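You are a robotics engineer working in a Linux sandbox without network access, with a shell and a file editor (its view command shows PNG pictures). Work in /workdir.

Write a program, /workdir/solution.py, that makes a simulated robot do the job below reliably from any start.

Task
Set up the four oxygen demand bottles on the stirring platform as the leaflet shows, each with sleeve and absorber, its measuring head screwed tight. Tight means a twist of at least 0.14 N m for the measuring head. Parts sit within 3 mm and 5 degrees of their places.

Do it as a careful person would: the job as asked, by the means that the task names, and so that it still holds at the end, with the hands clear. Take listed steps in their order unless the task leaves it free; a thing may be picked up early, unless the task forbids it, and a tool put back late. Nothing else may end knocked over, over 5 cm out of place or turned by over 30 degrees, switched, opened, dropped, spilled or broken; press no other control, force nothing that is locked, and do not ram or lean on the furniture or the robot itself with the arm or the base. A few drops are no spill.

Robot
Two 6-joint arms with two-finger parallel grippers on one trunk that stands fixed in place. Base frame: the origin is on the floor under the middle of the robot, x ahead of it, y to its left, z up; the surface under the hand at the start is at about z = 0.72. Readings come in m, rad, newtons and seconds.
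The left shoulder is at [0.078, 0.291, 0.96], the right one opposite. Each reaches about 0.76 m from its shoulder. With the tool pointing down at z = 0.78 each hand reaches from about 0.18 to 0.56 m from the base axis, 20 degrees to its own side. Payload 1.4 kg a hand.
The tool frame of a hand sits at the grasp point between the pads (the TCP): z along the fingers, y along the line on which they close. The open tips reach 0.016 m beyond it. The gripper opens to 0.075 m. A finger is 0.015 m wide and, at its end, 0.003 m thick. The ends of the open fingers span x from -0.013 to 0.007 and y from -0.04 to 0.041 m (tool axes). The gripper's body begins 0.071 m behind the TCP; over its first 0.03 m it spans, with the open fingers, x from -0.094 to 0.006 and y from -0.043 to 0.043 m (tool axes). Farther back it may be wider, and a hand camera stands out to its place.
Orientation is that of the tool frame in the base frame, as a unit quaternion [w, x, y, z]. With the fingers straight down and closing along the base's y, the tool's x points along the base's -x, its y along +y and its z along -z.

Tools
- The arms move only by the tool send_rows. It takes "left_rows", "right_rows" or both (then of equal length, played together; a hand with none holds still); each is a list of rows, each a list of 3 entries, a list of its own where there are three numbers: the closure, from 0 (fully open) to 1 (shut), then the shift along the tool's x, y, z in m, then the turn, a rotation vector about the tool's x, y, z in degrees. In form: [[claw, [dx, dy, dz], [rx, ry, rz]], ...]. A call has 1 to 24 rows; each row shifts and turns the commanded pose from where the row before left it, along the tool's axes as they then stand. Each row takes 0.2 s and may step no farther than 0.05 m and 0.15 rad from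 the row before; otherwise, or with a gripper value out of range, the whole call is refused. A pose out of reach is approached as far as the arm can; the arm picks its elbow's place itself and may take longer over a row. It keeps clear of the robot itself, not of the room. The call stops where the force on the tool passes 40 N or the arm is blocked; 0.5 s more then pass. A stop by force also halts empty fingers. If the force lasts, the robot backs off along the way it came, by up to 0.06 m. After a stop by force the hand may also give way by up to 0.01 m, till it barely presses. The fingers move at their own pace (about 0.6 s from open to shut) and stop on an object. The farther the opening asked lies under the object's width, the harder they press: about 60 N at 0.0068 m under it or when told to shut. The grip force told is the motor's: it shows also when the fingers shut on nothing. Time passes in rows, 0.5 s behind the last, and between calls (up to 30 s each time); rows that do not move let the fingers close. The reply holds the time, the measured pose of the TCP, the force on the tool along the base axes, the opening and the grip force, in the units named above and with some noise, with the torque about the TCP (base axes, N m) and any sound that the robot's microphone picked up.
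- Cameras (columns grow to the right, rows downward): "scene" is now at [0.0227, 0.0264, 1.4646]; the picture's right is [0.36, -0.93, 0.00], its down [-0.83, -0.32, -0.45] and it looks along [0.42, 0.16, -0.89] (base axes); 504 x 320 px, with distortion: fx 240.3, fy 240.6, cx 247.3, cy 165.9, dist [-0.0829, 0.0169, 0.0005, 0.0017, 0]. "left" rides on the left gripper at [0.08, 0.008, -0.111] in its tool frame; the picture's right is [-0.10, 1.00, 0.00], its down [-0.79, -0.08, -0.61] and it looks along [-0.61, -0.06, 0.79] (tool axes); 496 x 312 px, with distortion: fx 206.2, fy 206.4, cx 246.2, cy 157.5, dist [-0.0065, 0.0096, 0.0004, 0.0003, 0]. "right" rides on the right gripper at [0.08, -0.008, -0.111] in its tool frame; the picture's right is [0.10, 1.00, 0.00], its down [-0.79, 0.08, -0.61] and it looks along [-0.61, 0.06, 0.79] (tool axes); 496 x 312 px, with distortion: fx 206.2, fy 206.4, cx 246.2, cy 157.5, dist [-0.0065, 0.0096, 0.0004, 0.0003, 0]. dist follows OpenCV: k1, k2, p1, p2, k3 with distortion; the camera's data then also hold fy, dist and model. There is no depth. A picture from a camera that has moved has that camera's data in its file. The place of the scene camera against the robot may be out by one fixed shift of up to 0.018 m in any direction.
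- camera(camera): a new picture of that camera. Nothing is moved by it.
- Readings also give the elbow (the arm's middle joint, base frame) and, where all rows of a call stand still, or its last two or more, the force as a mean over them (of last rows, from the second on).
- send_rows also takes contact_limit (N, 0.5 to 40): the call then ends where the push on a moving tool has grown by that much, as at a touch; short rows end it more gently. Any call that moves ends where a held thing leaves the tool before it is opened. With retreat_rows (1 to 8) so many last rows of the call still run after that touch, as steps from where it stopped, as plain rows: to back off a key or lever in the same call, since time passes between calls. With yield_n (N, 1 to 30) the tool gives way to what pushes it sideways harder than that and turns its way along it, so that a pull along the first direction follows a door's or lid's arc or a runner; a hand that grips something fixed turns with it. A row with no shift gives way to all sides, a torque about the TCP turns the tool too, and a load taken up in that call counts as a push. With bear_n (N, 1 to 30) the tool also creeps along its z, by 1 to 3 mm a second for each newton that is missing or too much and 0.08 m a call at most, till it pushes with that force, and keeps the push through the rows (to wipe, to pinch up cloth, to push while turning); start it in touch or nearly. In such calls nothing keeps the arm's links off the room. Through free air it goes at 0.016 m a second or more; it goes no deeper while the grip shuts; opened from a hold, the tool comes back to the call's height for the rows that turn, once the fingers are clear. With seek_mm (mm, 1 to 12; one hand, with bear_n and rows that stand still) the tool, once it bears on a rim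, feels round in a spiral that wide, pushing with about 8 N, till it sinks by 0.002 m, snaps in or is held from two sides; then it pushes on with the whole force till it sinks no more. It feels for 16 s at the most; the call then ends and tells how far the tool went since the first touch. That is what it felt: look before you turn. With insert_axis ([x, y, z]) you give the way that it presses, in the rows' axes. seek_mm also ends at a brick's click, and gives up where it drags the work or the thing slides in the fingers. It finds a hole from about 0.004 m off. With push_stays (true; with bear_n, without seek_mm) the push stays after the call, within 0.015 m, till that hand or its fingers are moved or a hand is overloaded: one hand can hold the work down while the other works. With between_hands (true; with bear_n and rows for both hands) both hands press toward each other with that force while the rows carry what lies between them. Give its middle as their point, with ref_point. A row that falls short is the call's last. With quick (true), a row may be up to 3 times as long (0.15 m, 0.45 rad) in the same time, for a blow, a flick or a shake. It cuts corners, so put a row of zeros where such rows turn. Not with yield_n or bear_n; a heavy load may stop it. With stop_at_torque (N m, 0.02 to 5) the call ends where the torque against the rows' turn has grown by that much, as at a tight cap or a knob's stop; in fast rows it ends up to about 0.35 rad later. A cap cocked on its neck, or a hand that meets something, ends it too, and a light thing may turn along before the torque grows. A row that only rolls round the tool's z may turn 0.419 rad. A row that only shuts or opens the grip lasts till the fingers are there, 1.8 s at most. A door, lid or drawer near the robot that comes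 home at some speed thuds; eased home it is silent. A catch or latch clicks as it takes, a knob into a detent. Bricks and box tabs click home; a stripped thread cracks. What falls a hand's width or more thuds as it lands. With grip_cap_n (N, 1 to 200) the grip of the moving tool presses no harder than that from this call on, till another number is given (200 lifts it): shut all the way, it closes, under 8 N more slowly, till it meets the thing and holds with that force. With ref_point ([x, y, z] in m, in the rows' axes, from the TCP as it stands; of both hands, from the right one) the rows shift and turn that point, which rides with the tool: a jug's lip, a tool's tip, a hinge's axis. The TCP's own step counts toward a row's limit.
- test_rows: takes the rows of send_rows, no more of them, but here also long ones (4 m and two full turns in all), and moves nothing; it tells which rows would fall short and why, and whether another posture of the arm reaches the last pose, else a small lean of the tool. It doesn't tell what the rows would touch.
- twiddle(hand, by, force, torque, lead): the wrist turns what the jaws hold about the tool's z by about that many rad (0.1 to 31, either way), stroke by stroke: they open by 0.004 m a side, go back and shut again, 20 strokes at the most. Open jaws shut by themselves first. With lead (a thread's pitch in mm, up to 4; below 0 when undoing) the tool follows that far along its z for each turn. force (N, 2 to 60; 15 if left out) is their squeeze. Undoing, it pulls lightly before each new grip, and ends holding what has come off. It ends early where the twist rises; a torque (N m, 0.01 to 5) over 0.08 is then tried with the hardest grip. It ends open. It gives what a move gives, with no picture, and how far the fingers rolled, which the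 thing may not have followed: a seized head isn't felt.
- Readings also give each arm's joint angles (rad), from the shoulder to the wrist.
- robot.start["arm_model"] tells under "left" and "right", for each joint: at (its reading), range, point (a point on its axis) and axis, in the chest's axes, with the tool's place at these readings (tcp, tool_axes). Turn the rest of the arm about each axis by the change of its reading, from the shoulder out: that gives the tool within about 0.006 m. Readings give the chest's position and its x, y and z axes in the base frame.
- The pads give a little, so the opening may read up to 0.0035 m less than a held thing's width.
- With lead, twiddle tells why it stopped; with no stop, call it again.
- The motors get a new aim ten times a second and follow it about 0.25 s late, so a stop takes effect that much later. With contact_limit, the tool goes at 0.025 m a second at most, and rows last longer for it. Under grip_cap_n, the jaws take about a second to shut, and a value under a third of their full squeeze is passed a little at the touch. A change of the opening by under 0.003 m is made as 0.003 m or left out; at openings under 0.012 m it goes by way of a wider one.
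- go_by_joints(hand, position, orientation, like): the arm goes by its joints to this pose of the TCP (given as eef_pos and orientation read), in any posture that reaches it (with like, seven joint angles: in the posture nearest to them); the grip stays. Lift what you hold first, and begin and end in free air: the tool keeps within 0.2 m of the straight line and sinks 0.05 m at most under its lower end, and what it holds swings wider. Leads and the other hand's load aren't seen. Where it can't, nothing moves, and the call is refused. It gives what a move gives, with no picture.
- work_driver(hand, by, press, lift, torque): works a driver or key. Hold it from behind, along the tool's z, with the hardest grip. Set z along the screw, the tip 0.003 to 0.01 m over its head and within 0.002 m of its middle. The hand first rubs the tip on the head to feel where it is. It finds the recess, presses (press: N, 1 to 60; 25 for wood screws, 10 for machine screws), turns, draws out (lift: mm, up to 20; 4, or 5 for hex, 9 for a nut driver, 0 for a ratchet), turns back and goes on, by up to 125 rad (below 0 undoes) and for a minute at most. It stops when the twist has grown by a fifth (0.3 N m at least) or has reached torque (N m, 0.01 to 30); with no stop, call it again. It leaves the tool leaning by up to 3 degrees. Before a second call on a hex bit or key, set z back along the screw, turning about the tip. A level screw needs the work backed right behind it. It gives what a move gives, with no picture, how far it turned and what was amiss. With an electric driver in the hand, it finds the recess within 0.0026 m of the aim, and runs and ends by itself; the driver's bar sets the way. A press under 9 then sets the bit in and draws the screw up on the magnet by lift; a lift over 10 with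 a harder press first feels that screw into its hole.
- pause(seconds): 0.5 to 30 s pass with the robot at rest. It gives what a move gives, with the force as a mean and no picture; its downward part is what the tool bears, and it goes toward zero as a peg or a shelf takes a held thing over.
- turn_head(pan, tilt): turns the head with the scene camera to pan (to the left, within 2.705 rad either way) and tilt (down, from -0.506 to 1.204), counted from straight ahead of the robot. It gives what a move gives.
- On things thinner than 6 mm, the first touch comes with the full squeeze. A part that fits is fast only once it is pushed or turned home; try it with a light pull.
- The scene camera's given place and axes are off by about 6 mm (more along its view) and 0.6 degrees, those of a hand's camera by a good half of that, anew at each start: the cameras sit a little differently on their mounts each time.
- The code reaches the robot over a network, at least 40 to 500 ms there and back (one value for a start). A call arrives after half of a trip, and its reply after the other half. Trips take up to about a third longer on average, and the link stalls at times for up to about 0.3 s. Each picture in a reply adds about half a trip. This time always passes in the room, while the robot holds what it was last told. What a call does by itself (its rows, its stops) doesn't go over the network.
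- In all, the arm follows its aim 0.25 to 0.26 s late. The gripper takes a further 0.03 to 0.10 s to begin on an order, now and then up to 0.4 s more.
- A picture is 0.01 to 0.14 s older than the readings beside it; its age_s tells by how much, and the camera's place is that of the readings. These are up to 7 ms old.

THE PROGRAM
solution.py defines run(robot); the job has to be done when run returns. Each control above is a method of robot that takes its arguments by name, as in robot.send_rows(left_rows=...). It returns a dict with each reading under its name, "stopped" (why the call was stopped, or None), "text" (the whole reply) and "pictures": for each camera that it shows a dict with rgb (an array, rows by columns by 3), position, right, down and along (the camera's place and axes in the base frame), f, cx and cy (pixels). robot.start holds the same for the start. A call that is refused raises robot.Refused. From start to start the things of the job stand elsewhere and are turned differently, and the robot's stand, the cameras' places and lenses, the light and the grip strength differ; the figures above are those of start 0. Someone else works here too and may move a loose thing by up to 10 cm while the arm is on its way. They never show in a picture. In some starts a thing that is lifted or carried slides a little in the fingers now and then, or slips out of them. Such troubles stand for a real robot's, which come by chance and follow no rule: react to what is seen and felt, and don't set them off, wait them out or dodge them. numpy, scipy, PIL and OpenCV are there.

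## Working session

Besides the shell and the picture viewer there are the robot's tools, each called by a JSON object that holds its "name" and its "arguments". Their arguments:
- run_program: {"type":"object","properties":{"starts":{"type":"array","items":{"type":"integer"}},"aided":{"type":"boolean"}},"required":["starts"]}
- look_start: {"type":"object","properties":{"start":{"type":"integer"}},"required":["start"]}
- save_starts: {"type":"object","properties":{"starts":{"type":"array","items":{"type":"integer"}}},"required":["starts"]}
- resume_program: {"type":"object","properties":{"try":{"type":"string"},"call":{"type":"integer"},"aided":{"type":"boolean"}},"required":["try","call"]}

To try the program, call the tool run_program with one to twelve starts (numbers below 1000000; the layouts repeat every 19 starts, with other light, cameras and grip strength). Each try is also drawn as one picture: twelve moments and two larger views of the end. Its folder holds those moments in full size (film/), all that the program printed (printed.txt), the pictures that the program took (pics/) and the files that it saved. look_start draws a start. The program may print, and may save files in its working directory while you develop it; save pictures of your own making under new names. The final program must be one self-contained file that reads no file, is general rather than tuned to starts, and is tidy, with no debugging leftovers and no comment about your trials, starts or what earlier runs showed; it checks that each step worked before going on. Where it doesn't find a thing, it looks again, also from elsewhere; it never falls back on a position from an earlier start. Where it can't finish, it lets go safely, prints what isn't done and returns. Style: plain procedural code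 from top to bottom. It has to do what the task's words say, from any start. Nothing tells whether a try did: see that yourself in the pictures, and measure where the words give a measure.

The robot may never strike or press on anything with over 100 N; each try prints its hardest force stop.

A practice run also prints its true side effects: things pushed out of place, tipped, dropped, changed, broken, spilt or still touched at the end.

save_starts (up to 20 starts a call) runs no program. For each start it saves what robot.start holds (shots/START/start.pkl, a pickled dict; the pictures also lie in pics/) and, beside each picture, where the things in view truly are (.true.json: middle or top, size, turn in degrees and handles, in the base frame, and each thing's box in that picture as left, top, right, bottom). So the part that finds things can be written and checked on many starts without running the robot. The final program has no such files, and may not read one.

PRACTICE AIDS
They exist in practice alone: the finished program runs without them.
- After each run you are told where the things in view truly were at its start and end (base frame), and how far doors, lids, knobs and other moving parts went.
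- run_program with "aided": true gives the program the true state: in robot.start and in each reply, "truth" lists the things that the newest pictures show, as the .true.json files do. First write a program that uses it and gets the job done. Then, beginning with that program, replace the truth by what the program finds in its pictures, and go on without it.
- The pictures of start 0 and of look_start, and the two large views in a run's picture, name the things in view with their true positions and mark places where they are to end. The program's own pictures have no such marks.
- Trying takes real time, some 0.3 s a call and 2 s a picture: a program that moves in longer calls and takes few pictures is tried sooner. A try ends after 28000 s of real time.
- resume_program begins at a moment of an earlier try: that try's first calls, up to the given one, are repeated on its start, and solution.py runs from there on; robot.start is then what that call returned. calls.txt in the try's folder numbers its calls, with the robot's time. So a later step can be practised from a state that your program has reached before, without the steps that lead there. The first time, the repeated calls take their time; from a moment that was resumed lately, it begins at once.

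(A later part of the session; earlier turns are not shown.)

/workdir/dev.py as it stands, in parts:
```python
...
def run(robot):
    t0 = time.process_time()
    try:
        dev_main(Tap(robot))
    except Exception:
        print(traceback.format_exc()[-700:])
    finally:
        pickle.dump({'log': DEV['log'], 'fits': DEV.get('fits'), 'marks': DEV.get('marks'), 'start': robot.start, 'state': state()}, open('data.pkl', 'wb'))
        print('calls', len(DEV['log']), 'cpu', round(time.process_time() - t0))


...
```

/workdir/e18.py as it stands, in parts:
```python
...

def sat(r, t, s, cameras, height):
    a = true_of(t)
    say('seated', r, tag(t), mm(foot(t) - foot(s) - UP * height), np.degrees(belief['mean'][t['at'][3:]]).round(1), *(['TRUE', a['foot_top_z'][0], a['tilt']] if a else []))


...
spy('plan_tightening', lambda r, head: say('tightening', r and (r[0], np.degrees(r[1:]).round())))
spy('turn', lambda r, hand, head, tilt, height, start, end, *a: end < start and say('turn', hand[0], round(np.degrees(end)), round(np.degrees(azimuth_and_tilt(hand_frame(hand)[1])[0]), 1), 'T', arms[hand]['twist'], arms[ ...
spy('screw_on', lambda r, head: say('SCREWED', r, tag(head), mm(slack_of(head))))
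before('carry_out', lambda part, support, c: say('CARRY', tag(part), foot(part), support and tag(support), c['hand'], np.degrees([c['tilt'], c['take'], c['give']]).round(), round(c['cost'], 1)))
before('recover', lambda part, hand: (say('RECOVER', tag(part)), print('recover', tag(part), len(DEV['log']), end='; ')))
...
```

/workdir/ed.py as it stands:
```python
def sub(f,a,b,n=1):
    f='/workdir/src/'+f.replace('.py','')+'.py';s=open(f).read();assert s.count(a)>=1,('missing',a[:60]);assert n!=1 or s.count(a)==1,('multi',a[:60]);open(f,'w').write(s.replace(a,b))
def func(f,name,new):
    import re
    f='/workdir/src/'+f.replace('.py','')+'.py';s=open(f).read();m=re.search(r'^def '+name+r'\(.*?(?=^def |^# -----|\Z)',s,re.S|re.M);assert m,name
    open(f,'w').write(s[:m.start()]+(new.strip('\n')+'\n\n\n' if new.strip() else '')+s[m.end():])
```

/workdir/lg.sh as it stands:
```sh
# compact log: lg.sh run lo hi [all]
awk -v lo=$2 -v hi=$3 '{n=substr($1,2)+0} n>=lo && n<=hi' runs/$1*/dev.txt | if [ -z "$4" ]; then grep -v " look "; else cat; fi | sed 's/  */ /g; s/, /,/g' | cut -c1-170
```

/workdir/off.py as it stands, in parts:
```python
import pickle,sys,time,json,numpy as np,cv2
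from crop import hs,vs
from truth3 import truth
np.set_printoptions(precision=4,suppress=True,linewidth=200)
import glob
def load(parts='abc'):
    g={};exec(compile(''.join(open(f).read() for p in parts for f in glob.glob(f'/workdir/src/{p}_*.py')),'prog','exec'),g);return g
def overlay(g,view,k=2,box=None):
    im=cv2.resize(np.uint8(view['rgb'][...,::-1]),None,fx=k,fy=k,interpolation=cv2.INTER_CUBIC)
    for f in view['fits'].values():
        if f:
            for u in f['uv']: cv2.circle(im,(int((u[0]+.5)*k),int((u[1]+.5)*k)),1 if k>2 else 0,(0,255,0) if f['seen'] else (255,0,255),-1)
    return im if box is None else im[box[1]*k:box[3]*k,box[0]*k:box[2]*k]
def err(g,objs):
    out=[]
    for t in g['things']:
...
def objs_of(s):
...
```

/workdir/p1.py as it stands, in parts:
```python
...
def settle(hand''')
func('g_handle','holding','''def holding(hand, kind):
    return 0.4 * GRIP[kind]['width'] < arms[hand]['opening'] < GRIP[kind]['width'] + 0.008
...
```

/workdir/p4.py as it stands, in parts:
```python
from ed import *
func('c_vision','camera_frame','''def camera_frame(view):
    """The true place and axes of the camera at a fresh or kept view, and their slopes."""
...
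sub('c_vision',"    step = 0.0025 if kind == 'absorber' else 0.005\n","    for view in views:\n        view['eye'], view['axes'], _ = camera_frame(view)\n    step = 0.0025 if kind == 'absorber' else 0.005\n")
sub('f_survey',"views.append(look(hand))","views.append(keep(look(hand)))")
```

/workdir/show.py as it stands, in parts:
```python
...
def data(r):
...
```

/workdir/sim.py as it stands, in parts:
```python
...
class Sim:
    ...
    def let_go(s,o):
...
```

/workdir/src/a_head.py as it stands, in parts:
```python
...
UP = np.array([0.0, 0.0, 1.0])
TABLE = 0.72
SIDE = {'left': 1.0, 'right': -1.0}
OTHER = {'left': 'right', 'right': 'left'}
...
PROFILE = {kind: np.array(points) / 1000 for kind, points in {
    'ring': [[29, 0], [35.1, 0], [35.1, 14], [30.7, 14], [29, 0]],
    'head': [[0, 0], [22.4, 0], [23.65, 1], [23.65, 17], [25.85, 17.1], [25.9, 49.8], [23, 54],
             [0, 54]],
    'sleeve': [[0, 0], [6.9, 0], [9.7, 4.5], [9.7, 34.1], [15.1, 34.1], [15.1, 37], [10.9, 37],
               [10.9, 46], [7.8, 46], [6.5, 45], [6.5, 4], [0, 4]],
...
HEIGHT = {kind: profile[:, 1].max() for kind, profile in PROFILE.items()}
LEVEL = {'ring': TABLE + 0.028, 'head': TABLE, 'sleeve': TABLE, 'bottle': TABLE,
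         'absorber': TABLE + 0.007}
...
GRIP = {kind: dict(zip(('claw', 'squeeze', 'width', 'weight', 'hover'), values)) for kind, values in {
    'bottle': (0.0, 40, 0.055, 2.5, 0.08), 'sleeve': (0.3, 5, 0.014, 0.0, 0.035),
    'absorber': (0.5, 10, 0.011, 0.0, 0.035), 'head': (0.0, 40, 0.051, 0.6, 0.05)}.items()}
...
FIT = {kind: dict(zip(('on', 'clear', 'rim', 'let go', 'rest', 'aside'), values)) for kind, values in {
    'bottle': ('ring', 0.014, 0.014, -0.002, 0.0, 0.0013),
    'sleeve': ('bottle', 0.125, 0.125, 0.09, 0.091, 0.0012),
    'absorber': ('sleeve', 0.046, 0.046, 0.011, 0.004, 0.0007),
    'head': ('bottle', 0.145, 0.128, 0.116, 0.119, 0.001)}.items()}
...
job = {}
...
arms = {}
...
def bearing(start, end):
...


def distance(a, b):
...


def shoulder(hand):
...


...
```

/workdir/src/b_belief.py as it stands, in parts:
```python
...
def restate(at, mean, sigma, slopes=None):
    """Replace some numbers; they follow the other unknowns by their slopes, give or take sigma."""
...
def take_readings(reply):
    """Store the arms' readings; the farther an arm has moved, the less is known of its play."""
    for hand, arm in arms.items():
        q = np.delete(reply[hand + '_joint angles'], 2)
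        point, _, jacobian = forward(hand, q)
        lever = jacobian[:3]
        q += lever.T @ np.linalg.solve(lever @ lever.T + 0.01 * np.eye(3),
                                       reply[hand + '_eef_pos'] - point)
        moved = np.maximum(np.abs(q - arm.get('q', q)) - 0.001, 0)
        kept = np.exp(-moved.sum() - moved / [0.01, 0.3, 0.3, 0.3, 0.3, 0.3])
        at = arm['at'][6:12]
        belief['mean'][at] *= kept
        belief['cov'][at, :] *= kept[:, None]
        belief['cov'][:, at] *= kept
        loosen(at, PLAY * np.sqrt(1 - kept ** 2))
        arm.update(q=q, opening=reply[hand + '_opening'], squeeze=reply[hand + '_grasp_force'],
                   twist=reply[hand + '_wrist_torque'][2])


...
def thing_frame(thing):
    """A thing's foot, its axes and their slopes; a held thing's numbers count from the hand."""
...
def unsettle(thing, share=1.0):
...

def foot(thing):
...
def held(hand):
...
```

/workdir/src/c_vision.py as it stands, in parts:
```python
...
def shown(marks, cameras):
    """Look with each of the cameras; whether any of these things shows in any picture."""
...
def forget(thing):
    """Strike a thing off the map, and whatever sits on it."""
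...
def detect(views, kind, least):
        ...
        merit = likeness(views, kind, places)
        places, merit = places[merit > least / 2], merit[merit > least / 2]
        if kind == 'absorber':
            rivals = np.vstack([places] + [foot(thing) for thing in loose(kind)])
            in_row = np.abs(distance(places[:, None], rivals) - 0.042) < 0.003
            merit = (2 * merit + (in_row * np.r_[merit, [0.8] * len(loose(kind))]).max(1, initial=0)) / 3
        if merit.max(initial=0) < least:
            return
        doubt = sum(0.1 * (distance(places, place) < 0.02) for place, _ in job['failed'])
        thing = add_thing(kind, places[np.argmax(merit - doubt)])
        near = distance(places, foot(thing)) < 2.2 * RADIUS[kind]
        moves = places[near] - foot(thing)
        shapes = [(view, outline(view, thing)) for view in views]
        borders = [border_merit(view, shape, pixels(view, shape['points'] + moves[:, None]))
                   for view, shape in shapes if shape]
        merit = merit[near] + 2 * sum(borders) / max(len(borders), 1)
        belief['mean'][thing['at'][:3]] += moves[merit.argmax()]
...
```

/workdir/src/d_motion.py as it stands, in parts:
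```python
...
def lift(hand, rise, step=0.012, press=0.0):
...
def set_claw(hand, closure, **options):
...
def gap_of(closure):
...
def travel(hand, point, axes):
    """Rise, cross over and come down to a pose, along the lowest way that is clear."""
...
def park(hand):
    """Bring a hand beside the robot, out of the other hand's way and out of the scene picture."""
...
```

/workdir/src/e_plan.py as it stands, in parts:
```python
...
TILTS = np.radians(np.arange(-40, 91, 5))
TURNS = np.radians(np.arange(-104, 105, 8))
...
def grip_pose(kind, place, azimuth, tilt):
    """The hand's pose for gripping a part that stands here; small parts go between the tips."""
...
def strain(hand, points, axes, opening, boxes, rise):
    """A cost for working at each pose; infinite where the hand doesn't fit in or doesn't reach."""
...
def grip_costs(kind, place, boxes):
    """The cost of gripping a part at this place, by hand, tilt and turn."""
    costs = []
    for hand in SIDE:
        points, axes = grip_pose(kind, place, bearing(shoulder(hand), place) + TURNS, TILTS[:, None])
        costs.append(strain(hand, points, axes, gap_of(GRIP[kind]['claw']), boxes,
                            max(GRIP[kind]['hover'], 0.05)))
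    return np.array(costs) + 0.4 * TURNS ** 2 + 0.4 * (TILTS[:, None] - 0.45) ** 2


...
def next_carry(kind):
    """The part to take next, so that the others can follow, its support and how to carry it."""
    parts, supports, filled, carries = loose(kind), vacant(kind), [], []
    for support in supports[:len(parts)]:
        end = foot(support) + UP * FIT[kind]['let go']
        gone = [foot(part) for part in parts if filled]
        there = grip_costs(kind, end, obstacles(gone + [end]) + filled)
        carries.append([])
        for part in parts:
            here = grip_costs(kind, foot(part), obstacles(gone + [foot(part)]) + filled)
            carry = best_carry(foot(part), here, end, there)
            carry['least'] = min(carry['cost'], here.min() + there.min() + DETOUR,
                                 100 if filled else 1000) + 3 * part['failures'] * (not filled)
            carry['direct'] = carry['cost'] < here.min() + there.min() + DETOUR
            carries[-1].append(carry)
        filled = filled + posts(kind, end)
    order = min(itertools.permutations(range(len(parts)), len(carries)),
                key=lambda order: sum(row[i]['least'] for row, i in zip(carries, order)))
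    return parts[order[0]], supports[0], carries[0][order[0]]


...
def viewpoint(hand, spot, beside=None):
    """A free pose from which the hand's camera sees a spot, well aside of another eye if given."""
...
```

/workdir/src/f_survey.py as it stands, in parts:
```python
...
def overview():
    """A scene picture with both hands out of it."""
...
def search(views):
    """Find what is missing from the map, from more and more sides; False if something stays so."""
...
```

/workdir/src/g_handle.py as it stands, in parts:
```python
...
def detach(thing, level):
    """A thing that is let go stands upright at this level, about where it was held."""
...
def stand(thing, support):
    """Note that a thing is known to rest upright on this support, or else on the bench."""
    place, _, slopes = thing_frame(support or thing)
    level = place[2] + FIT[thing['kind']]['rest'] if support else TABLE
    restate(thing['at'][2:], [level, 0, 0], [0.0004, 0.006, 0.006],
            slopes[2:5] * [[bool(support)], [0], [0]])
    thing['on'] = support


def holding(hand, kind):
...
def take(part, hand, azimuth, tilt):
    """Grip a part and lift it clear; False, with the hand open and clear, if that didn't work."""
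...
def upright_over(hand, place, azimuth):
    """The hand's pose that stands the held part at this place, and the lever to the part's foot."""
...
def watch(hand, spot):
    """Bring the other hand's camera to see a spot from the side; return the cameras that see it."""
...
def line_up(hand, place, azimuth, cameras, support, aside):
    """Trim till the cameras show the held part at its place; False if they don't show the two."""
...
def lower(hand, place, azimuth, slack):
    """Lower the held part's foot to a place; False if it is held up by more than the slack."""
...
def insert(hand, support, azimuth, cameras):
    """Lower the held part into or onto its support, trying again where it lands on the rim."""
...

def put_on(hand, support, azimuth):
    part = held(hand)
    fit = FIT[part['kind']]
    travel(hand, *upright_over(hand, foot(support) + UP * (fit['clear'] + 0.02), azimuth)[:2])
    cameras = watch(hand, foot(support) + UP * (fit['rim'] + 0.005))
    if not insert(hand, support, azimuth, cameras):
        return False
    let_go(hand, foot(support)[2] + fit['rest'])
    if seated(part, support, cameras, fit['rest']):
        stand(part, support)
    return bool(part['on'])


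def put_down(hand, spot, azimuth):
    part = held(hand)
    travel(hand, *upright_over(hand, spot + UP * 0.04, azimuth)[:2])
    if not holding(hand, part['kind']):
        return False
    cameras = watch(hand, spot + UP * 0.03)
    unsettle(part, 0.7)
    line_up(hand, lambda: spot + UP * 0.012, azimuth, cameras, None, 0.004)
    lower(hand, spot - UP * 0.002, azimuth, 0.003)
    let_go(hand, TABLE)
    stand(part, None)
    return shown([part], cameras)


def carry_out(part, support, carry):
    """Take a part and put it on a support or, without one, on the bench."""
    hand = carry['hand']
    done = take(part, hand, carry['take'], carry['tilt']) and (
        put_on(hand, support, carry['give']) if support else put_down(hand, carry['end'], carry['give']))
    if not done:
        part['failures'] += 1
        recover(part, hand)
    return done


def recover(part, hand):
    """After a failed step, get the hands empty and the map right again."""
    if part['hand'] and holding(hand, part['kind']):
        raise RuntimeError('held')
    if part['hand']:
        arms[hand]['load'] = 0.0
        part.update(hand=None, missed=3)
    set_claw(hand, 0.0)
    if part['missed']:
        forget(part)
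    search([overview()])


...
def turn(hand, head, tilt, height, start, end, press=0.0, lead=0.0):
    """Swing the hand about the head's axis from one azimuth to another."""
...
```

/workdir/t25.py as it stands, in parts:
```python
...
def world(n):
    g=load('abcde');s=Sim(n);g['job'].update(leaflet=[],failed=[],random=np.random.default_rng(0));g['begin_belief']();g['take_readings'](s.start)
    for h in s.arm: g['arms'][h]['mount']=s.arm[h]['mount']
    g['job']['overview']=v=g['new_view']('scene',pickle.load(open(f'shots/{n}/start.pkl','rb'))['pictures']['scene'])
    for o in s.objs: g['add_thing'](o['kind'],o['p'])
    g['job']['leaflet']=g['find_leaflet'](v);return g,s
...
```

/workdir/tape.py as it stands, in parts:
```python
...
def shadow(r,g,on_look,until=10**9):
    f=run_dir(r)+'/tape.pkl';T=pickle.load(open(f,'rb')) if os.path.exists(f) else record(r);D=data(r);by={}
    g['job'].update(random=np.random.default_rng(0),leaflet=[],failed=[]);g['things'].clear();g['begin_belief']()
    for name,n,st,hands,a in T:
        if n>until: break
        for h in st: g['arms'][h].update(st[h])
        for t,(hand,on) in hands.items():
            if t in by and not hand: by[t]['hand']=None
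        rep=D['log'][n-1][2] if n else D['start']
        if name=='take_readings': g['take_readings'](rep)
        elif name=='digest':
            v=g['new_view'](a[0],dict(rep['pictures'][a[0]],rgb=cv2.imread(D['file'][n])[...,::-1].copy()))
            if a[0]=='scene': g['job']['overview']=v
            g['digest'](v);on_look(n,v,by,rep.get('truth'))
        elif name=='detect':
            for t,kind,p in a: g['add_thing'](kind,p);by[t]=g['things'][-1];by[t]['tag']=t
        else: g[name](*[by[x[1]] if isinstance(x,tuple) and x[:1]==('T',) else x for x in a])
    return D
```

```bash
cd /workdir; cat > p5.py <<'E'
from ed import *
sub('c_vision',"for place, _ in job['failed'])","for place, *_ in job['failed'][kind])")
sub('f_survey',"failed=[])","failed={kind: [] for kind in PROFILE})")
sub('e_plan','''        points, axes = grip_pose(kind, place, bearing(shoulder(hand), place) + TURNS, TILTS[:, None])
        costs.append(strain(hand, points, axes, gap_of(GRIP[kind]['claw']), boxes,
                            max(GRIP[kind]['hover'], 0.05)))
''','''        azimuths = bearing(shoulder(hand), place) + TURNS
        points, axes = grip_pose(kind, place, azimuths, TILTS[:, None])
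        costs.append(strain(hand, points, axes, gap_of(GRIP[kind]['claw']), boxes,
                            max(GRIP[kind]['hover'], 0.05)))
        for spot, same_hand, tilt, azimuth in job['failed'][kind]:
            unlike = ((TILTS[:, None] - tilt) / 0.2) ** 2 + ((azimuths - azimuth) / 0.3) ** 2
            costs[-1] += (distance(spot, place) < 0.02) * (0.5 + (hand == same_hand) * np.exp(-unlike))
''')
sub('e_plan','''"""The cost of gripping a part at this place, by hand, tilt and turn."""''','''"""The cost of gripping a part at this place, by hand, tilt and turn; what has failed costs more."""''')
sub('e_plan','''    for support in supports[:len(parts)]:
''','''    for part, support in itertools.product(parts, supports):
        if distance(foot(part), foot(support)) < 0.03:
            parts, supports = [part], [support]
    for support in supports[:len(parts)]:
''')
sub('e_plan',"100 if filled else 1000) + 3 * part['failures'] * (not filled)","100 if filled else 1000)")
func('g_handle','detach','''def detach(thing, support):
    """A thing that is let go should rest on its support or, without one, where it was held."""
    place, _, slopes = thing_frame(support or thing)
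    fit = FIT[thing['kind']]
    level = place[2] + fit['rest'] if support else LEVEL[thing['kind']]
    restate(thing['at'], [place[0], place[1], level, 0, 0], [fit['aside']] * 2 + [0.004, 0.02, 0.02],
            np.eye(5, 2) @ slopes[:2])
    thing['hand'] = None
''')
sub('g_handle',"if support else TABLE\n    restate(thing['at'][2:]","if support else LEVEL[thing['kind']]\n    restate(thing['at'][2:]")
func('g_handle','let_go','''def let_go(hand, support):
    """Take the weight off the hand, open it and lift it clear of the part."""
    part = held(hand)
    arms[hand]['load'] = 0.0
    lift(hand, 0.0)
    detach(part, support)
    set_claw(hand, GRIP[part['kind']]['claw'])
    lift(hand, GRIP[part['kind']]['hover'], 0.008)
''')
func('g_handle','seated','''def inspect(thing):
    """Look at a thing with one hand's camera after the other; whether one of them shows it."""
    for hand in SIDE:
        park(OTHER[hand])
        pose = viewpoint(hand, foot(thing) + UP * 0.7 * HEIGHT[thing['kind']])
        if pose and travel(hand, *pose) and shown([thing], [hand]):
            return True
    return False


def seated(part, support, cameras):
    """Whether the cameras show a part upright in the middle of its support, at the right height."""
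    if not shown([part], cameras) and not inspect(part):
        forget(part)
        return False
    place, axes, _ = thing_frame(part)
    if (distance(place, foot(support)) < 0.0045 and axes[2, 2] > np.cos(0.08)
            and abs(place[2] - foot(support)[2] - FIT[part['kind']]['rest']) < 0.0035):
        stand(part, support)
    return bool(part['on'])
''')
func('g_handle','put_on','''def put_on(hand, support, azimuth):
    """Carry the held part to its support, put it in or on, and see that it sits right."""
    part = held(hand)
    fit = FIT[part['kind']]
    travel(hand, *upright_over(hand, foot(support) + UP * (fit['clear'] + 0.02), azimuth)[:2])
    if not holding(hand, part['kind']):
        return False
    cameras = watch(hand, foot(support) + UP * (fit['rim'] + 0.005))
    if not insert(hand, support, azimuth, cameras):
        return False
    let_go(hand, support)
    return seated(part, support, cameras)
''')
func('g_handle','put_down','''def put_down(hand, spot, azimuth):
    """Stand the held part at a free spot."""
    part = held(hand)
    park(OTHER[hand])
    travel(hand, *upright_over(hand, spot + UP * 0.05, azimuth)[:2])
    cameras = watch(hand, spot + UP * 0.04)
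    if not holding(hand, part['kind']):
        return False
    unsettle(part, 0.7)
    above = 0.027 if part['kind'] == 'absorber' else 0.012
    line_up(hand, lambda: spot + UP * above, azimuth, cameras, None, 0.001)
    lower(hand, spot - UP * 0.002, azimuth, 0.004)
    let_go(hand, None)
    return shown([part], cameras)
''')
func('g_handle','carry_out','''def carry_out(part, support, carry):
    """Take a part and put it on a support or, without one, on the bench."""
    hand, kind, home = carry['hand'], part['kind'], foot(part).copy()
    if not take(part, hand, carry['take'], carry['tilt']):
        job['failed'][kind].append((home, hand, carry['tilt'], carry['take']))
    elif put_on(hand, support, carry['give']) if support else put_down(hand, carry['end'], carry['give']):
        return True
    else:
        job['failed'][kind].append((carry['end'], hand, carry['tilt'], carry['give']))
    if part['hand'] and holding(hand, kind) and home[2] < TABLE + 0.015:
        put_down(hand, home, carry['take'])
    recover(part, hand)
    return False
''')
func('g_handle','recover','''def recover(part, hand):
    """After a failed step, get the hands empty and the map right again."""
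    if part['hand']:
        arms[hand]['load'] = 0.0
        forget(part)
        set_claw(hand, GRIP[part['kind']]['claw'])
        lift(hand, 0.04)
    search([overview()])
''')
E
python3 p5.py; sed -i "s/failed=\[\]/failed={k:[] for k in g['PROFILE']}/" tape.py t25.py; python3 - <<'E'
s=open('/workdir/e18.py').read()
s=s.replace("def sat(r, t, s, cameras, height):\n","def sat(r, t, s, cameras):\n    height = FIT[t['kind']]['rest']\n")
open('/workdir/e18.py','w').write(s)
E
sed -i "s/print(traceback.format_exc()\[-700:\])/print(traceback.format_exc()[-350:])/" dev.py
sh mk.sh; python3 sim.py 3 8 2>&1 | tail -12
```

```text
== 3
recover a19 339; recover a18 348; [True, True, False, True]
calls 857 cpu 57
4 4 4 0 {'thing': (0.018, 825), 'body': (0.029, 831), 'table': (0.022, 516), 'arm': (0.018, 532)} 1002
== 8
[True, True, False, True]
calls 921 cpu 61
4 4 4 0 {'thing': (0.012, 500), 'body': (0.006, 252), 'table': (0.023, 500), 'arm': (0.02, 764)} 1124
```

{"name": "run_program", "arguments": {"starts": [3,8,5], "aided": true}}

```text
start 3: the program ran to its end; ended at 647 s after 394 calls; force stops 0; side effects: none; picture: runs/026_start3/film.png
truly, at the start (base frame, m): stirring platform middle [0.521, 0.054, 0.741], turned -91.0 degrees; oxygen demand bottle middle [0.694, 0.385, 0.782], turned -129.0 degrees; rubber sleeve middle [0.363, 0.016, 0.743], turned -117.0 degrees; absorber capsule middle [0.4, -0.059, 0.752], turned -109.0 degrees; oxygen demand bottle middle [0.476, 0.333, 0.782], turned 84.0 degrees; rubber sleeve middle [0.545, 0.458, 0.743], turned -144.0 degrees; absorber capsule middle [0.386, -0.099, 0.752], turned -109.0 degrees; oxygen demand bottle middle [0.46, 0.432, 0.782], turned 119.0 degrees; rubber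 sleeve middle [0.422, 0.01, 0.743], turned 90.0 degrees; absorber capsule middle [0.372, -0.138, 0.752], turned -109.0 degrees; oxygen demand bottle middle [0.66, 0.127, 0.782], turned 75.0 degrees; rubber sleeve middle [0.298, -0.102, 0.743], turned 77.0 degrees; absorber capsule middle [0.359, -0.178, 0.752], turned -109.0 degrees; measuring head middle [0.396, -0.297, 0.747], turned 153.0 degrees; measuring head middle [0.542, -0.209, 0.747], turned 75.0 degrees; measuring head middle [0.716, -0.278, 0.747], turned 68.0 degrees
truly, at the end (base frame, m): stirring platform middle [0.521, 0.054, 0.741], turned -91.0 degrees; oxygen demand bottle middle [0.521, 0.01, 0.81], turned 175.0 degrees; rubber sleeve middle [0.523, 0.097, 0.862], turned -96.0 degrees; absorber capsule middle [0.4, -0.059, 0.752], turned -109.0 degrees; oxygen demand bottle middle [0.524, 0.186, 0.81], turned 26.0 degrees; rubber sleeve middle [0.578, 0.429, 0.733], turned 55.0 degrees; absorber capsule middle [0.386, -0.099, 0.752], turned -109.0 degrees; oxygen demand bottle middle [0.522, 0.098, 0.81], turned 61.0 degrees; rubber sleeve middle [0.52, 0.011, 0.862], turned 77.0 degrees; absorber capsule middle [0.372, -0.138, 0.752], turned -109.0 degrees; oxygen demand bottle middle [0.519, -0.078, 0.81], turned 52.0 degrees; rubber sleeve middle [0.52, -0.077, 0.862], turned 47.0 degrees; absorber capsule middle [0.359, -0.178, 0.752], turned -109.0 degrees; measuring head middle [0.396, -0.297, 0.747], turned 153.0 degrees; measuring head middle [0.598, -0.383, 0.747], turned 13.0 degrees; measuring head middle [0.542, -0.209, 0.747], turned 75.0 degrees
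recover s9 258; recover s9 349; recover s20 355; recover s20 361; recover s20 367; recover s20 373; recover s20 379; recover s20 385; recover s20 391; Not done: sleeve
[None, None, None, None]
calls 394 cpu 21

start 8: the program ran to its end; ended at 2011 s after 1306 calls; force stops 0; side effects: none; picture: runs/026_start8/film.png
truly, at the start (base frame, m): stirring platform middle [0.468, 0.123, 0.741], turned -96.0 degrees; oxygen demand bottle middle [0.619, 0.537, 0.782], turned 85.0 degrees; rubber sleeve middle [0.186, 0.319, 0.743], turned -147.0 degrees; absorber capsule middle [0.267, 0.006, 0.752], turned -99.0 degrees; oxygen demand bottle middle [0.278, 0.601, 0.782], turned -4.0 degrees; rubber sleeve middle [0.353, 0.284, 0.743], turned 146.0 degrees; absorber capsule middle [0.261, -0.036, 0.752], turned -99.0 degrees; oxygen demand bottle middle [0.462, 0.464, 0.782], turned 50.0 degrees; rubber sleeve middle [0.359, 0.225, 0.743], turned 106.0 degrees; absorber capsule middle [0.254, -0.077, 0.752], turned -99.0 degrees; oxygen demand bottle middle [0.343, 0.387, 0.782], turned -179.0 degrees; rubber sleeve middle [0.276, 0.44, 0.743], turned -100.0 degrees; absorber capsule middle [0.248, -0.119, 0.752], turned -99.0 degrees; measuring head middle [0.449, -0.215, 0.747], turned 176.0 degrees; measuring head middle [0.27, -0.238, 0.747], turned -94.0 degrees; measuring head middle [0.424, -0.321, 0.747], turned -46.0 degrees
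truly, at the end (base frame, m): stirring platform middle [0.468, 0.123, 0.741], turned -96.0 degrees; oxygen demand bottle middle [0.474, 0.166, 0.81], turned -113.0 degrees; oxygen demand bottle middle [0.454, -0.007, 0.81], turned 121.0 degrees; oxygen demand bottle middle [0.464, 0.079, 0.81], turned -140.0 degrees; oxygen demand bottle middle [0.481, 0.254, 0.81], turned 86.0 degrees; measuring head middle [0.464, 0.079, 0.886], turned 83.0 degrees; measuring head middle [0.481, 0.254, 0.886], turned -158.0 degrees; measuring head middle [0.474, 0.166, 0.886], turned -104.0 degrees; measuring head middle [0.454, -0.007, 0.886], turned 141.0 degrees; sleeve holder middle [0.268, 0.25, 0.731], turned -90.0 degrees
recover b11 76; [True, True, True, True]
calls 1306 cpu 49

start 5: the program ran to its end; ended at 1898 s after 938 calls; force stops 0; side effects: none; picture: runs/026_start5/film.png
truly, at the start (base frame, m): stirring platform middle [0.479, 0.19, 0.741], turned -87.0 degrees; oxygen demand bottle middle [0.487, 0.58, 0.782], turned 144.0 degrees; rubber sleeve middle [0.651, 0.465, 0.743], turned 38.0 degrees; absorber capsule middle [0.349, 0.148, 0.752], turned -93.0 degrees; oxygen demand bottle middle [0.676, 0.536, 0.782], turned 180.0 degrees; rubber sleeve middle [0.423, 0.417, 0.743], turned -146.0 degrees; absorber capsule middle [0.347, 0.106, 0.752], turned -93.0 degrees; oxygen demand bottle middle [0.286, 0.634, 0.782], turned 74.0 degrees; rubber sleeve middle [0.295, 0.201, 0.743], turned 4.0 degrees; absorber capsule middle [0.345, 0.064, 0.752], turned -93.0 degrees; oxygen demand bottle middle [0.489, 0.474, 0.782], turned -177.0 degrees; rubber sleeve middle [0.586, 0.33, 0.743], turned -26.0 degrees; absorber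 capsule middle [0.343, 0.022, 0.752], turned -93.0 degrees; measuring head middle [0.316, -0.093, 0.747], turned 95.0 degrees; measuring head middle [0.559, -0.067, 0.747], turned -125.0 degrees; measuring head middle [0.46, -0.109, 0.747], turned -142.0 degrees
truly, at the end (base frame, m): stirring platform middle [0.479, 0.19, 0.741], turned -87.0 degrees; oxygen demand bottle middle [0.478, 0.235, 0.81], turned 63.0 degrees; rubber sleeve middle [0.645, 0.467, 0.733], turned 83.0 degrees; absorber capsule middle [0.349, 0.148, 0.752], turned -93.0 degrees; oxygen demand bottle middle [0.474, 0.322, 0.81], turned 114.0 degrees; rubber sleeve middle [0.463, 0.146, 0.864], turned 162.0 degrees; absorber capsule middle [0.347, 0.106, 0.752], turned -93.0 degrees; oxygen demand bottle middle [0.486, 0.059, 0.81], turned -10.0 degrees; rubber sleeve middle [0.487, 0.059, 0.862], turned 3.0 degrees; absorber capsule middle [0.345, 0.064, 0.752], turned -93.0 degrees; oxygen demand bottle middle [0.473, 0.147, 0.814], turned 101.0 degrees; rubber sleeve middle [0.586, 0.326, 0.733], turned 24.0 degrees; absorber capsule middle [0.343, 0.022, 0.752], turned -93.0 degrees; measuring head middle [0.316, -0.093, 0.747], turned 95.0 degrees; measuring head middle [0.559, -0.067, 0.747], turned -125.0 degrees; measuring head middle [0.46, -0.109, 0.747], turned -142.0 degrees
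recover s9 251; recover s11 418; recover s11 464; recover s11 508; recover s10 638; recover s20 683; recover s11 726; recover s20 769; recover s20 812; recover s20 856; recover s20 899; Not done: sleeve
[None, None, None, None]
calls 938 cpu 63
```

```bash
cd /workdir; sh lg.sh 026_start3 236 262 | grep -v "close_in True"; sh lg.sh 026_start3 335 362; echo; sh lg.sh 026_start5 0 470 | grep -v "new [rhab]\|close_in True\|line_up True\|lower True" | sed 's/in hand.*open/open/'
```

```text
#237 line_up True s8 err [0.5,0.1,-0.5] in hand [3.8,0.1,-55.9] [0.1 0.2] open 0.0124 TRUE [0.0,0.0] dz -0.0 tilt 0
#238 lower True [0.4,0.5,3.6]
#240 lower True [2.4,1.0,0.7]
#245 seated True s8 [1.4,0.6,-0.0] [0. 0.] TRUE 0.839 0
#245 CARRY s9 [0.5488 0.46 0.7201] b15 left [ 35. 18. -32.] 0.1
#258 take False s9 open 0.0526 0.1
#258 RECOVER s9
#260 CARRY s11 [0.426 0.011 0.7199] b15 left [ 30. -22. -32.] 0.2
#335 lower True [-0.8,-0.3,3.0]
#337 lower True [2.1,-0.4,0.9]
#342 seated True s10 [1.3,-0.4,-0.0] [0. 0.] TRUE 0.839 0
#342 CARRY s9 [0.5474 0.4593 0.7202] b13 left [ 20. -6. -14.] 0.7
#349 close_in False left s9 [-1.2,2.7,41.0]
#349 take False s9 open 0.052 0.0
#349 RECOVER s9
#351 new s20 [0.57 0.425 0.72 ]
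#351 CARRY s20 [0.57 0.42 0.72] b13 left [ 30. 13. -14.] 0.1
#355 close_in False left s20 [-1.0,-1.9,37.0]
#355 take False s20 open 0.052 0.1
#355 RECOVER s20
#357 CARRY s20 [0.5719 0.4144 0.72 ] b13 left [ 25. -19. -14.] 0.7
#361 close_in False left s20 [-0.4,0.3,40.3]
#361 take False s20 open 0.052 0.1
#361 RECOVER s20

#6 new s8 [0.31 0.2 0.72]
#6 new s9 [0.44 0.425 0.72 ]
#6 new s10 [0.605 0.335 0.72 ]
#6 new s11 [0.665 0.47 0.72 ]
#24 CARRY b14 [0.2953 0.6407 0.72 ] r3 left [ 25. 55. -28.] 0.0
#38 take True b14 open 0.0543 41.0
#66 seated True b14 [-0.3,0.7,0.0] [0. 0.] TRUE 0.748 0
#66 CARRY b13 [0.4989 0.4789 0.7201] r2 left [ 35. 30. -51.] 0.3
#79 take True b13 open 0.0554 39.3
#99 seated True b13 [-0.3,-0.4,0.0] [0. 0.] TRUE 0.748 0
#99 CARRY b12 [0.4982 0.5851 0.7201] r1 left [ 35. 33. -48.] 0.3
#108 take True b12 open 0.0549 39.8
#135 seated True b12 [0.3,-0.6,0.0] [0. 0.] TRUE 0.748 0
#135 CARRY b15 [0.6871 0.5411 0.7199] r0 left [ 55. 29. -37.] 0.6
#155 take True b15 open 0.0554 41.9
#179 seated True b15 [0.5,-0.2,0.0] [0. 0.] TRUE 0.748 0
#179 CARRY s8 [0.3073 0.2021 0.7202] b14 right [35. 56. 39.] 0.1
#193 take True s8 open 0.0123 5.5
#216 seated True s8 [1.2,-0.5,-0.0] [0. 0.] TRUE 0.839 0
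#216 CARRY s9 [0.4339 0.4207 0.7201] b13 left [ 30. 34. -19.] 0.3
#227 take True s9 open 0.016 5.9
#248 >> ['stopped in row 4 (left hand): the held thing left the tool; the commanded pose is now the measured one']
#250 lower False [2.7,-0.6,9.4]
#251 RECOVER s9
#294 CARRY s11 [0.6618 0.4696 0.7199] b13 left [ 40. 16. -51.] 0.7
#307 take True s11 open 0.0118 8.7
#336 line_up False s11 err [-0.8,-0.2,1.0] open 0.0207 TRUE [-2.0,1.0] dz -2.9 tilt 38
#361 lower False [17.1,-6.1,10.3]
#396 line_up False s11 err [1.4,-3.0,-3.7] open 0.021 TRUE [-7.0,6.0] dz -2.5 tilt 66
#402 line_up False s11 err [-2.9,5.7,-1.0] open 0.0207 TRUE [-10.0,13.0] dz -1.7 tilt 66
#412 line_up False s11 err [-2.6,-2.3,35.0] open 0.0207 TRUE dz -2.9 tilt 67
#418 RECOVER s11
#459 CARRY s11 [0.6644 0.4746 0.6998] b13 left [45. 16. 5.] 1.5
#464 close_in False left s11 [-0.3,-0.5,34.9]
#464 take False s11 open 0.0529 0.1
#464 RECOVER s11
```

```bash
cd /workdir; cat > calls.py <<'E'
# calls.py run lo hi kind: readings and the truth of the things of a kind that change
from show import *
D=data(sys.argv[1]);last={}
for i in range(int(sys.argv[2]),int(sys.argv[3])+1):
    n,k,r=D['log'][i-1];t=[(np.round(np.array(x['centre'])*1e3).astype(int).tolist(),x['tilt']) for x in r.get('truth') or [] if sys.argv[4] in x['name']]
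    new=[x for x in t if not any(np.abs(np.subtract(x[0],y[0])).max()<2 and abs(x[1]-y[1])<2 for y in last.get('t',[]))];last['t']=last.get('t',[])+new
    h=sys.argv[5] if len(sys.argv)>5 else 'left'
    if n=='camera':
        if new: print(i,k['camera'],new)
    else: print(i,round(r['time_s']),np.round(np.array(r[h+'_eef_pos'])*1e3).astype(int).tolist(),'o',r[h+'_opening'],'g',r[h+'_grasp_force'],'F',r[h+'_ft_force'],(r['stopped'] or '')[:40],*new)
E
python3 calls.py 026_start3 245 260 sleeve; echo;  python3 calls.py 026_start5 222 251 sleeve; python3 calls.py 026_start5 303 318 sleeve
```

```text
245 left [([363, 16, 743], 0), ([545, 458, 743], 0), ([422, 10, 743], 0), ([520, -77, 862], 0)]
246 391 [493, 3, 917] o 0.0746 g 0.1 F [-2.1, 0.9, -0.6] 
247 392 [493, 3, 917] o 0.0746 g 0.0 F [-2.9, 1.7, -0.9] 
248 394 [493, 3, 917] o 0.0538 g 0.0 F [-4.4, 1.5, 0.5] 
249 400 [343, 392, 915] o 0.0538 g 0.0 F [-2.0, -2.1, -1.2] 
250 403 [544, 457, 810] o 0.0538 g 0.0 F [-1.4, -1.1, 1.1] 
252 405 [542, 457, 810] o 0.0538 g 0.0 F [-2.0, -0.5, 0.0] 
253 406 [540, 457, 777] o 0.0538 g 0.2 F [-0.8, 0.0, 1.4] 
255 407 [540, 457, 776] o 0.0538 g 0.1 F [-0.5, 0.0, 1.5] 
256 412 [539, 457, 774] o 0.0 g 15.6 F [-2.3, 0.1, 1.0]  ([578, 429, 733], 81)
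257 413 [539, 457, 774] o 0.0526 g 0.0 F [-2.2, -1.7, 2.4] 
258 414 [537, 458, 803] o 0.0526 g 0.1 F [-4.4, -2.0, -1.5] 
259 419 [94, 533, 1026] o 0.0526 g 0.1 F [1.1, 1.1, 0.0] 

222 left [([651, 465, 743], 0), ([423, 417, 743], 0), ([487, 59, 862], 0), ([586, 330, 743], 0)]
223 412 [422, 418, 773] o 0.051 g 0.0 F [-0.4, -0.3, 2.2] 
224 414 [420, 417, 771] o 0.051 g 0.1 F [-0.9, -0.3, 1.5] 
226 418 [419, 416, 770] o 0.016 g 6.1 F [0.5, -0.7, 0.3] 
227 420 [418, 416, 813] o 0.016 g 5.9 F [0.6, 0.7, -3.1]  ([421, 417, 785], 0)
228 425 [477, 149, 942] o 0.016 g 6.0 F [-0.3, 0.2, 0.6]  ([480, 147, 914], 1)
229 426 [477, 149, 942] o 0.016 g 6.0 F [-1.3, 0.1, 1.6] 
230 432 [477, 149, 942] o 0.016 g 6.3 F [-0.7, 0.5, -0.8] 
231 434 [477, 149, 942] o 0.016 g 5.9 F [-0.6, 0.4, 1.7] 
232 435 [478, 148, 936] o 0.016 g 6.0 F [0.0, -0.8, 1.8]  ([481, 147, 908], 1)
235 437 [478, 148, 928] o 0.016 g 6.1 F [2.4, -1.1, 2.2]  ([480, 146, 900], 0)
236 438 [478, 148, 927] o 0.016 g 6.3 F [-2.7, 0.6, -0.4] 
237 440 [478, 147, 927] o 0.016 g 6.3 F [-0.8, 1.0, 1.2] 
238 441 [480, 148, 924] o 0.016 g 5.8 F [-2.4, 0.2, -0.1]  ([482, 145, 896], 0)
239 442 [479, 148, 924] o 0.016 g 6.4 F [1.7, -1.1, 0.0] 
240 444 [478, 148, 924] o 0.016 g 5.6 F [3.1, -1.3, 0.0] 
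241 445 [478, 148, 924] o 0.016 g 6.3 F [-1.6, 1.3, -2.3]  ([480, 146, 896], 1)
242 446 [478, 148, 928] o 0.016 g 6.1 F [2.2, -0.8, -1.2] 
243 447 [478, 148, 928] o 0.016 g 6.8 F [0.2, -0.3, -0.9] 
244 448 [479, 147, 930] o 0.016 g 5.9 F [-0.5, 0.0, -0.9] 
247 452 [479, 148, 916] o 0.016 g 5.8 F [0.2, -0.2, 1.4]  ([481, 146, 888], 1)
248 454 [479, 147, 906] o 0.0 g 0.0 F [0.3, 0.8, -1.0] stopped in row 4 (left hand): the held t ([482, 146, 862], 0)
249 457 [480, 148, 903] o 0.0 g 0.0 F [-0.3, -0.3, 1.2] 
250 460 [481, 147, 898] o 0.0 g 0.1 F [-2.9, 1.3, 1.0] 
251 462 [481, 147, 932] o 0.0 g 0.1 F [-0.2, 0.0, -2.2] 
303 580 [647, 466, 772] o 0.0521 g 0.1 F [-4.4, -0.6, 0.9]  ([651, 465, 743], 0) ([482, 146, 862], 0) ([487, 59, 862], 0) ([586, 330, 743], 0)
304 581 [648, 466, 772] o 0.0521 g 0.1 F [-1.7, -0.5, 1.5] 
305 582 [648, 465, 772] o 0.0521 g 0.0 F [1.7, 0.3, 0.9] 
306 586 [649, 465, 772] o 0.0118 g 9.3 F [-1.0, 0.0, 1.2] 
307 588 [646, 464, 808] o 0.0118 g 8.7 F [-2.0, 0.2, -2.4]  ([648, 464, 778], 1)
308 594 [480, 149, 942] o 0.0118 g 8.5 F [3.5, -1.0, 1.2]  ([480, 147, 913], 1)
309 595 [480, 149, 942] o 0.0118 g 7.8 F [4.0, -0.6, 1.0] 
310 600 [480, 149, 942] o 0.0118 g 8.4 F [3.7, -0.3, -0.3] 
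311 603 [479, 149, 942] o 0.0118 g 8.7 F [3.5, -0.7, 0.1] 
312 604 [478, 150, 938] o 0.0118 g 8.7 F [0.0, -0.5, 1.5]  ([479, 147, 910], 1)
313 605 [479, 149, 936] o 0.0118 g 8.6 F [-1.5, 0.5, 1.6]  ([479, 147, 908], 1)
314 607 [481, 148, 936] o 0.0123 g 6.2 F [-1.5, 0.4, 0.7]  ([480, 146, 908], 4)
317 609 [482, 149, 935] o 0.0123 g 6.1 F [4.2, -0.7, 1.8]  ([481, 146, 907], 6)
318 610 [482, 149, 935] o 0.0123 g 5.8 F [1.1, -0.3, -0.4] 
```

```bash
cd /workdir; for r in 022_start3 024_start3 024_start8 026_start3 026_start8 026_start5; do awk '/CARRY s/{c=$0; sub(/.*\] b[0-9]* /,"",c); f=1} /line_up/&&f&&/ s[0-9]/{s=$0; sub(/.*in hand/,"",s); sub(/TRUE.*/,"",s); print $1, c, s; f=0}' runs/$r/dev.txt; done | sed 's/  */ /g'; sh lg.sh 026_start3 246 256 all; sh lg.sh 026_start5 227 250;  python3 crop2.py 026_start3:251:s9:60 026_start3:254:s9:60 026_start5:225:s9:60 026_start5:233:s9:50 026_start5:234:s9:40 026_start5:246:s9:40
```

```text
#298 right [25. 48. 26.] 0.1 [2.1, 0.5, -57.8] [0. 0.7] open 0.0125 
#338 left [ 35. 18. -32.] 0.1 [2.4, 0.4, -57.3] [-0.8 -0. ] open 0.0127 
#419 left [ 30. -22. -23.] 0.1 [2.7, -0.0, -55.5] [-0.3 1.6] open 0.0126 
#280 right [25. 47. 26.] 0.1 [4.5, 0.0, -55.4] [0.1 0.3] open 0.0122 
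#325 left [ 35. 18. -32.] 0.1 [4.8, 0.5, -55.9] [0.8 0.6] open 0.0128 
#376 left [ 30. -23. -24.] 0.1 [3.5, -0.3, -57.2] [-0.4 0.2] open 0.012 
#429 left [ 30. -43. -14.] 0.1 [2.4, -0.3, -55.6] [-0.7 1.5] open 0.0118 
#239 left [ 20. 57. -38.] 0.2 [4.1, 0.1, -56.2] [0.2 0.1] open 0.0122 
#278 right [40. 76. 51.] 0.2 [3.8, -0.0, -55.9] [ 0.1 -0.3] open 0.0124 
#308 left [ 20. -3. -17.] 0.1 [3.8, -0.1, -55.8] [-0.4 0.4] open 0.0124 
#233 right [25. 55. 26.] 0.1 [3.8, 0.1, -56.1] [0.1 0.4] open 0.0124 
#289 left [ 30. -22. -32.] 0.2 [5.2, 0.1, -56.2] [0.2 0.9] open 0.0122 
#325 left [ 30. -43. -23.] 0.1 [4.0, 0.0, -55.3] [-0. 0.6] open 0.0119 
#220 left [ 20. 65. -37.] 0.3 [2.2, 0.0, -56.3] [0.1 0.5] open 0.0124 
#262 right [40. 76. 51.] 0.2 [5.5, -0.1, -55.8] [-0.1 0.3] open 0.0122 
#307 left [ 20. -3. -17.] 0.1 [1.4, -0.1, -56.2] [-0.3 0.2] open 0.0124 
#345 left [-25. 1. 90.] 2.9 [-2.1, 0.2, -52.5] [-0.4 1.1] open 0.017 
#200 right [35. 56. 39.] 0.1 [3.2, 0.2, -55.2] [-0. 0.5] open 0.0123 
#234 left [ 30. 34. -19.] 0.3 [5.5, -0.0, -54.5] [-0. -0.1] open 0.016 
#324 left [ 40. 16. -51.] 0.7 [-3.4, -0.0, -53.5] [-0.1 10.6] open 0.0123 
#575 left [ 20. -36. 5.] 1.5 [4.1, -0.3, -56.5] [-0.5 0.2] open 0.0123 
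#251 look left ok s9
#254 look left ok s9
#255 close_in True left s9 [-0.1,-0.3,0.9]
#227 take True s9 open 0.016 5.9
#234 line_up True s9 err [-0.0,1.1,0.2] in hand [5.5,-0.0,-54.5] [-0. -0.1] open 0.016 TRUE [-1.0,1.0] dz 0.5 tilt 1
#246 line_up True s9 err [0.4,-0.5,1.7] in hand [5.8,0.0,-54.5] [-0.1 -0.4] open 0.016 TRUE [-1.0,-1.0] dz -0.1 tilt 0
#247 lower True [0.0,0.2,1.4]
#248 >> ['stopped in row 4 (left hand): the held thing left the tool; the commanded pose is now the measured one']
#250 lower False [2.7,-0.6,9.4]
```

View /workdir/v/x.png

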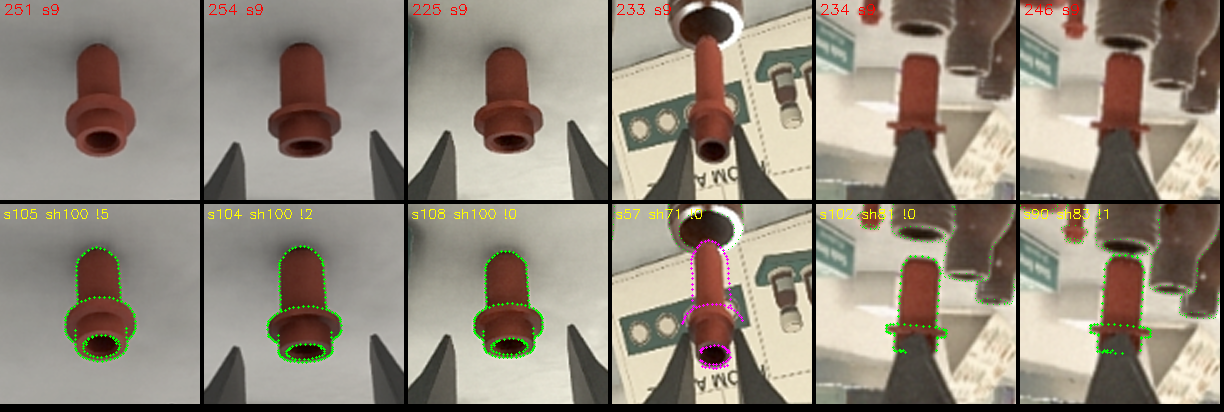

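```bash
cd /workdir; wc -l src/*.py; cat mk.sh; ls runs | tail -20
```

```text
  206 src/a_head.py
  133 src/b_belief.py
  573 src/c_vision.py
  182 src/d_motion.py
  220 src/e_plan.py
   90 src/f_survey.py
  337 src/g_handle.py
   25 src/h_run.py
 1766 total
cd /workdir; cat src/*.py dev.py e18.py $1 > solution.py
019_start208
020_start199
021_start1000
021_start1001
021_start1002
021_start1003
021_start1004
021_start1005
021_start1006
021_start1007
021_start1008
021_start1009
022_start3
023_start3
024_start3
024_start8
025_start3
026_start3
026_start5
026_start8
```

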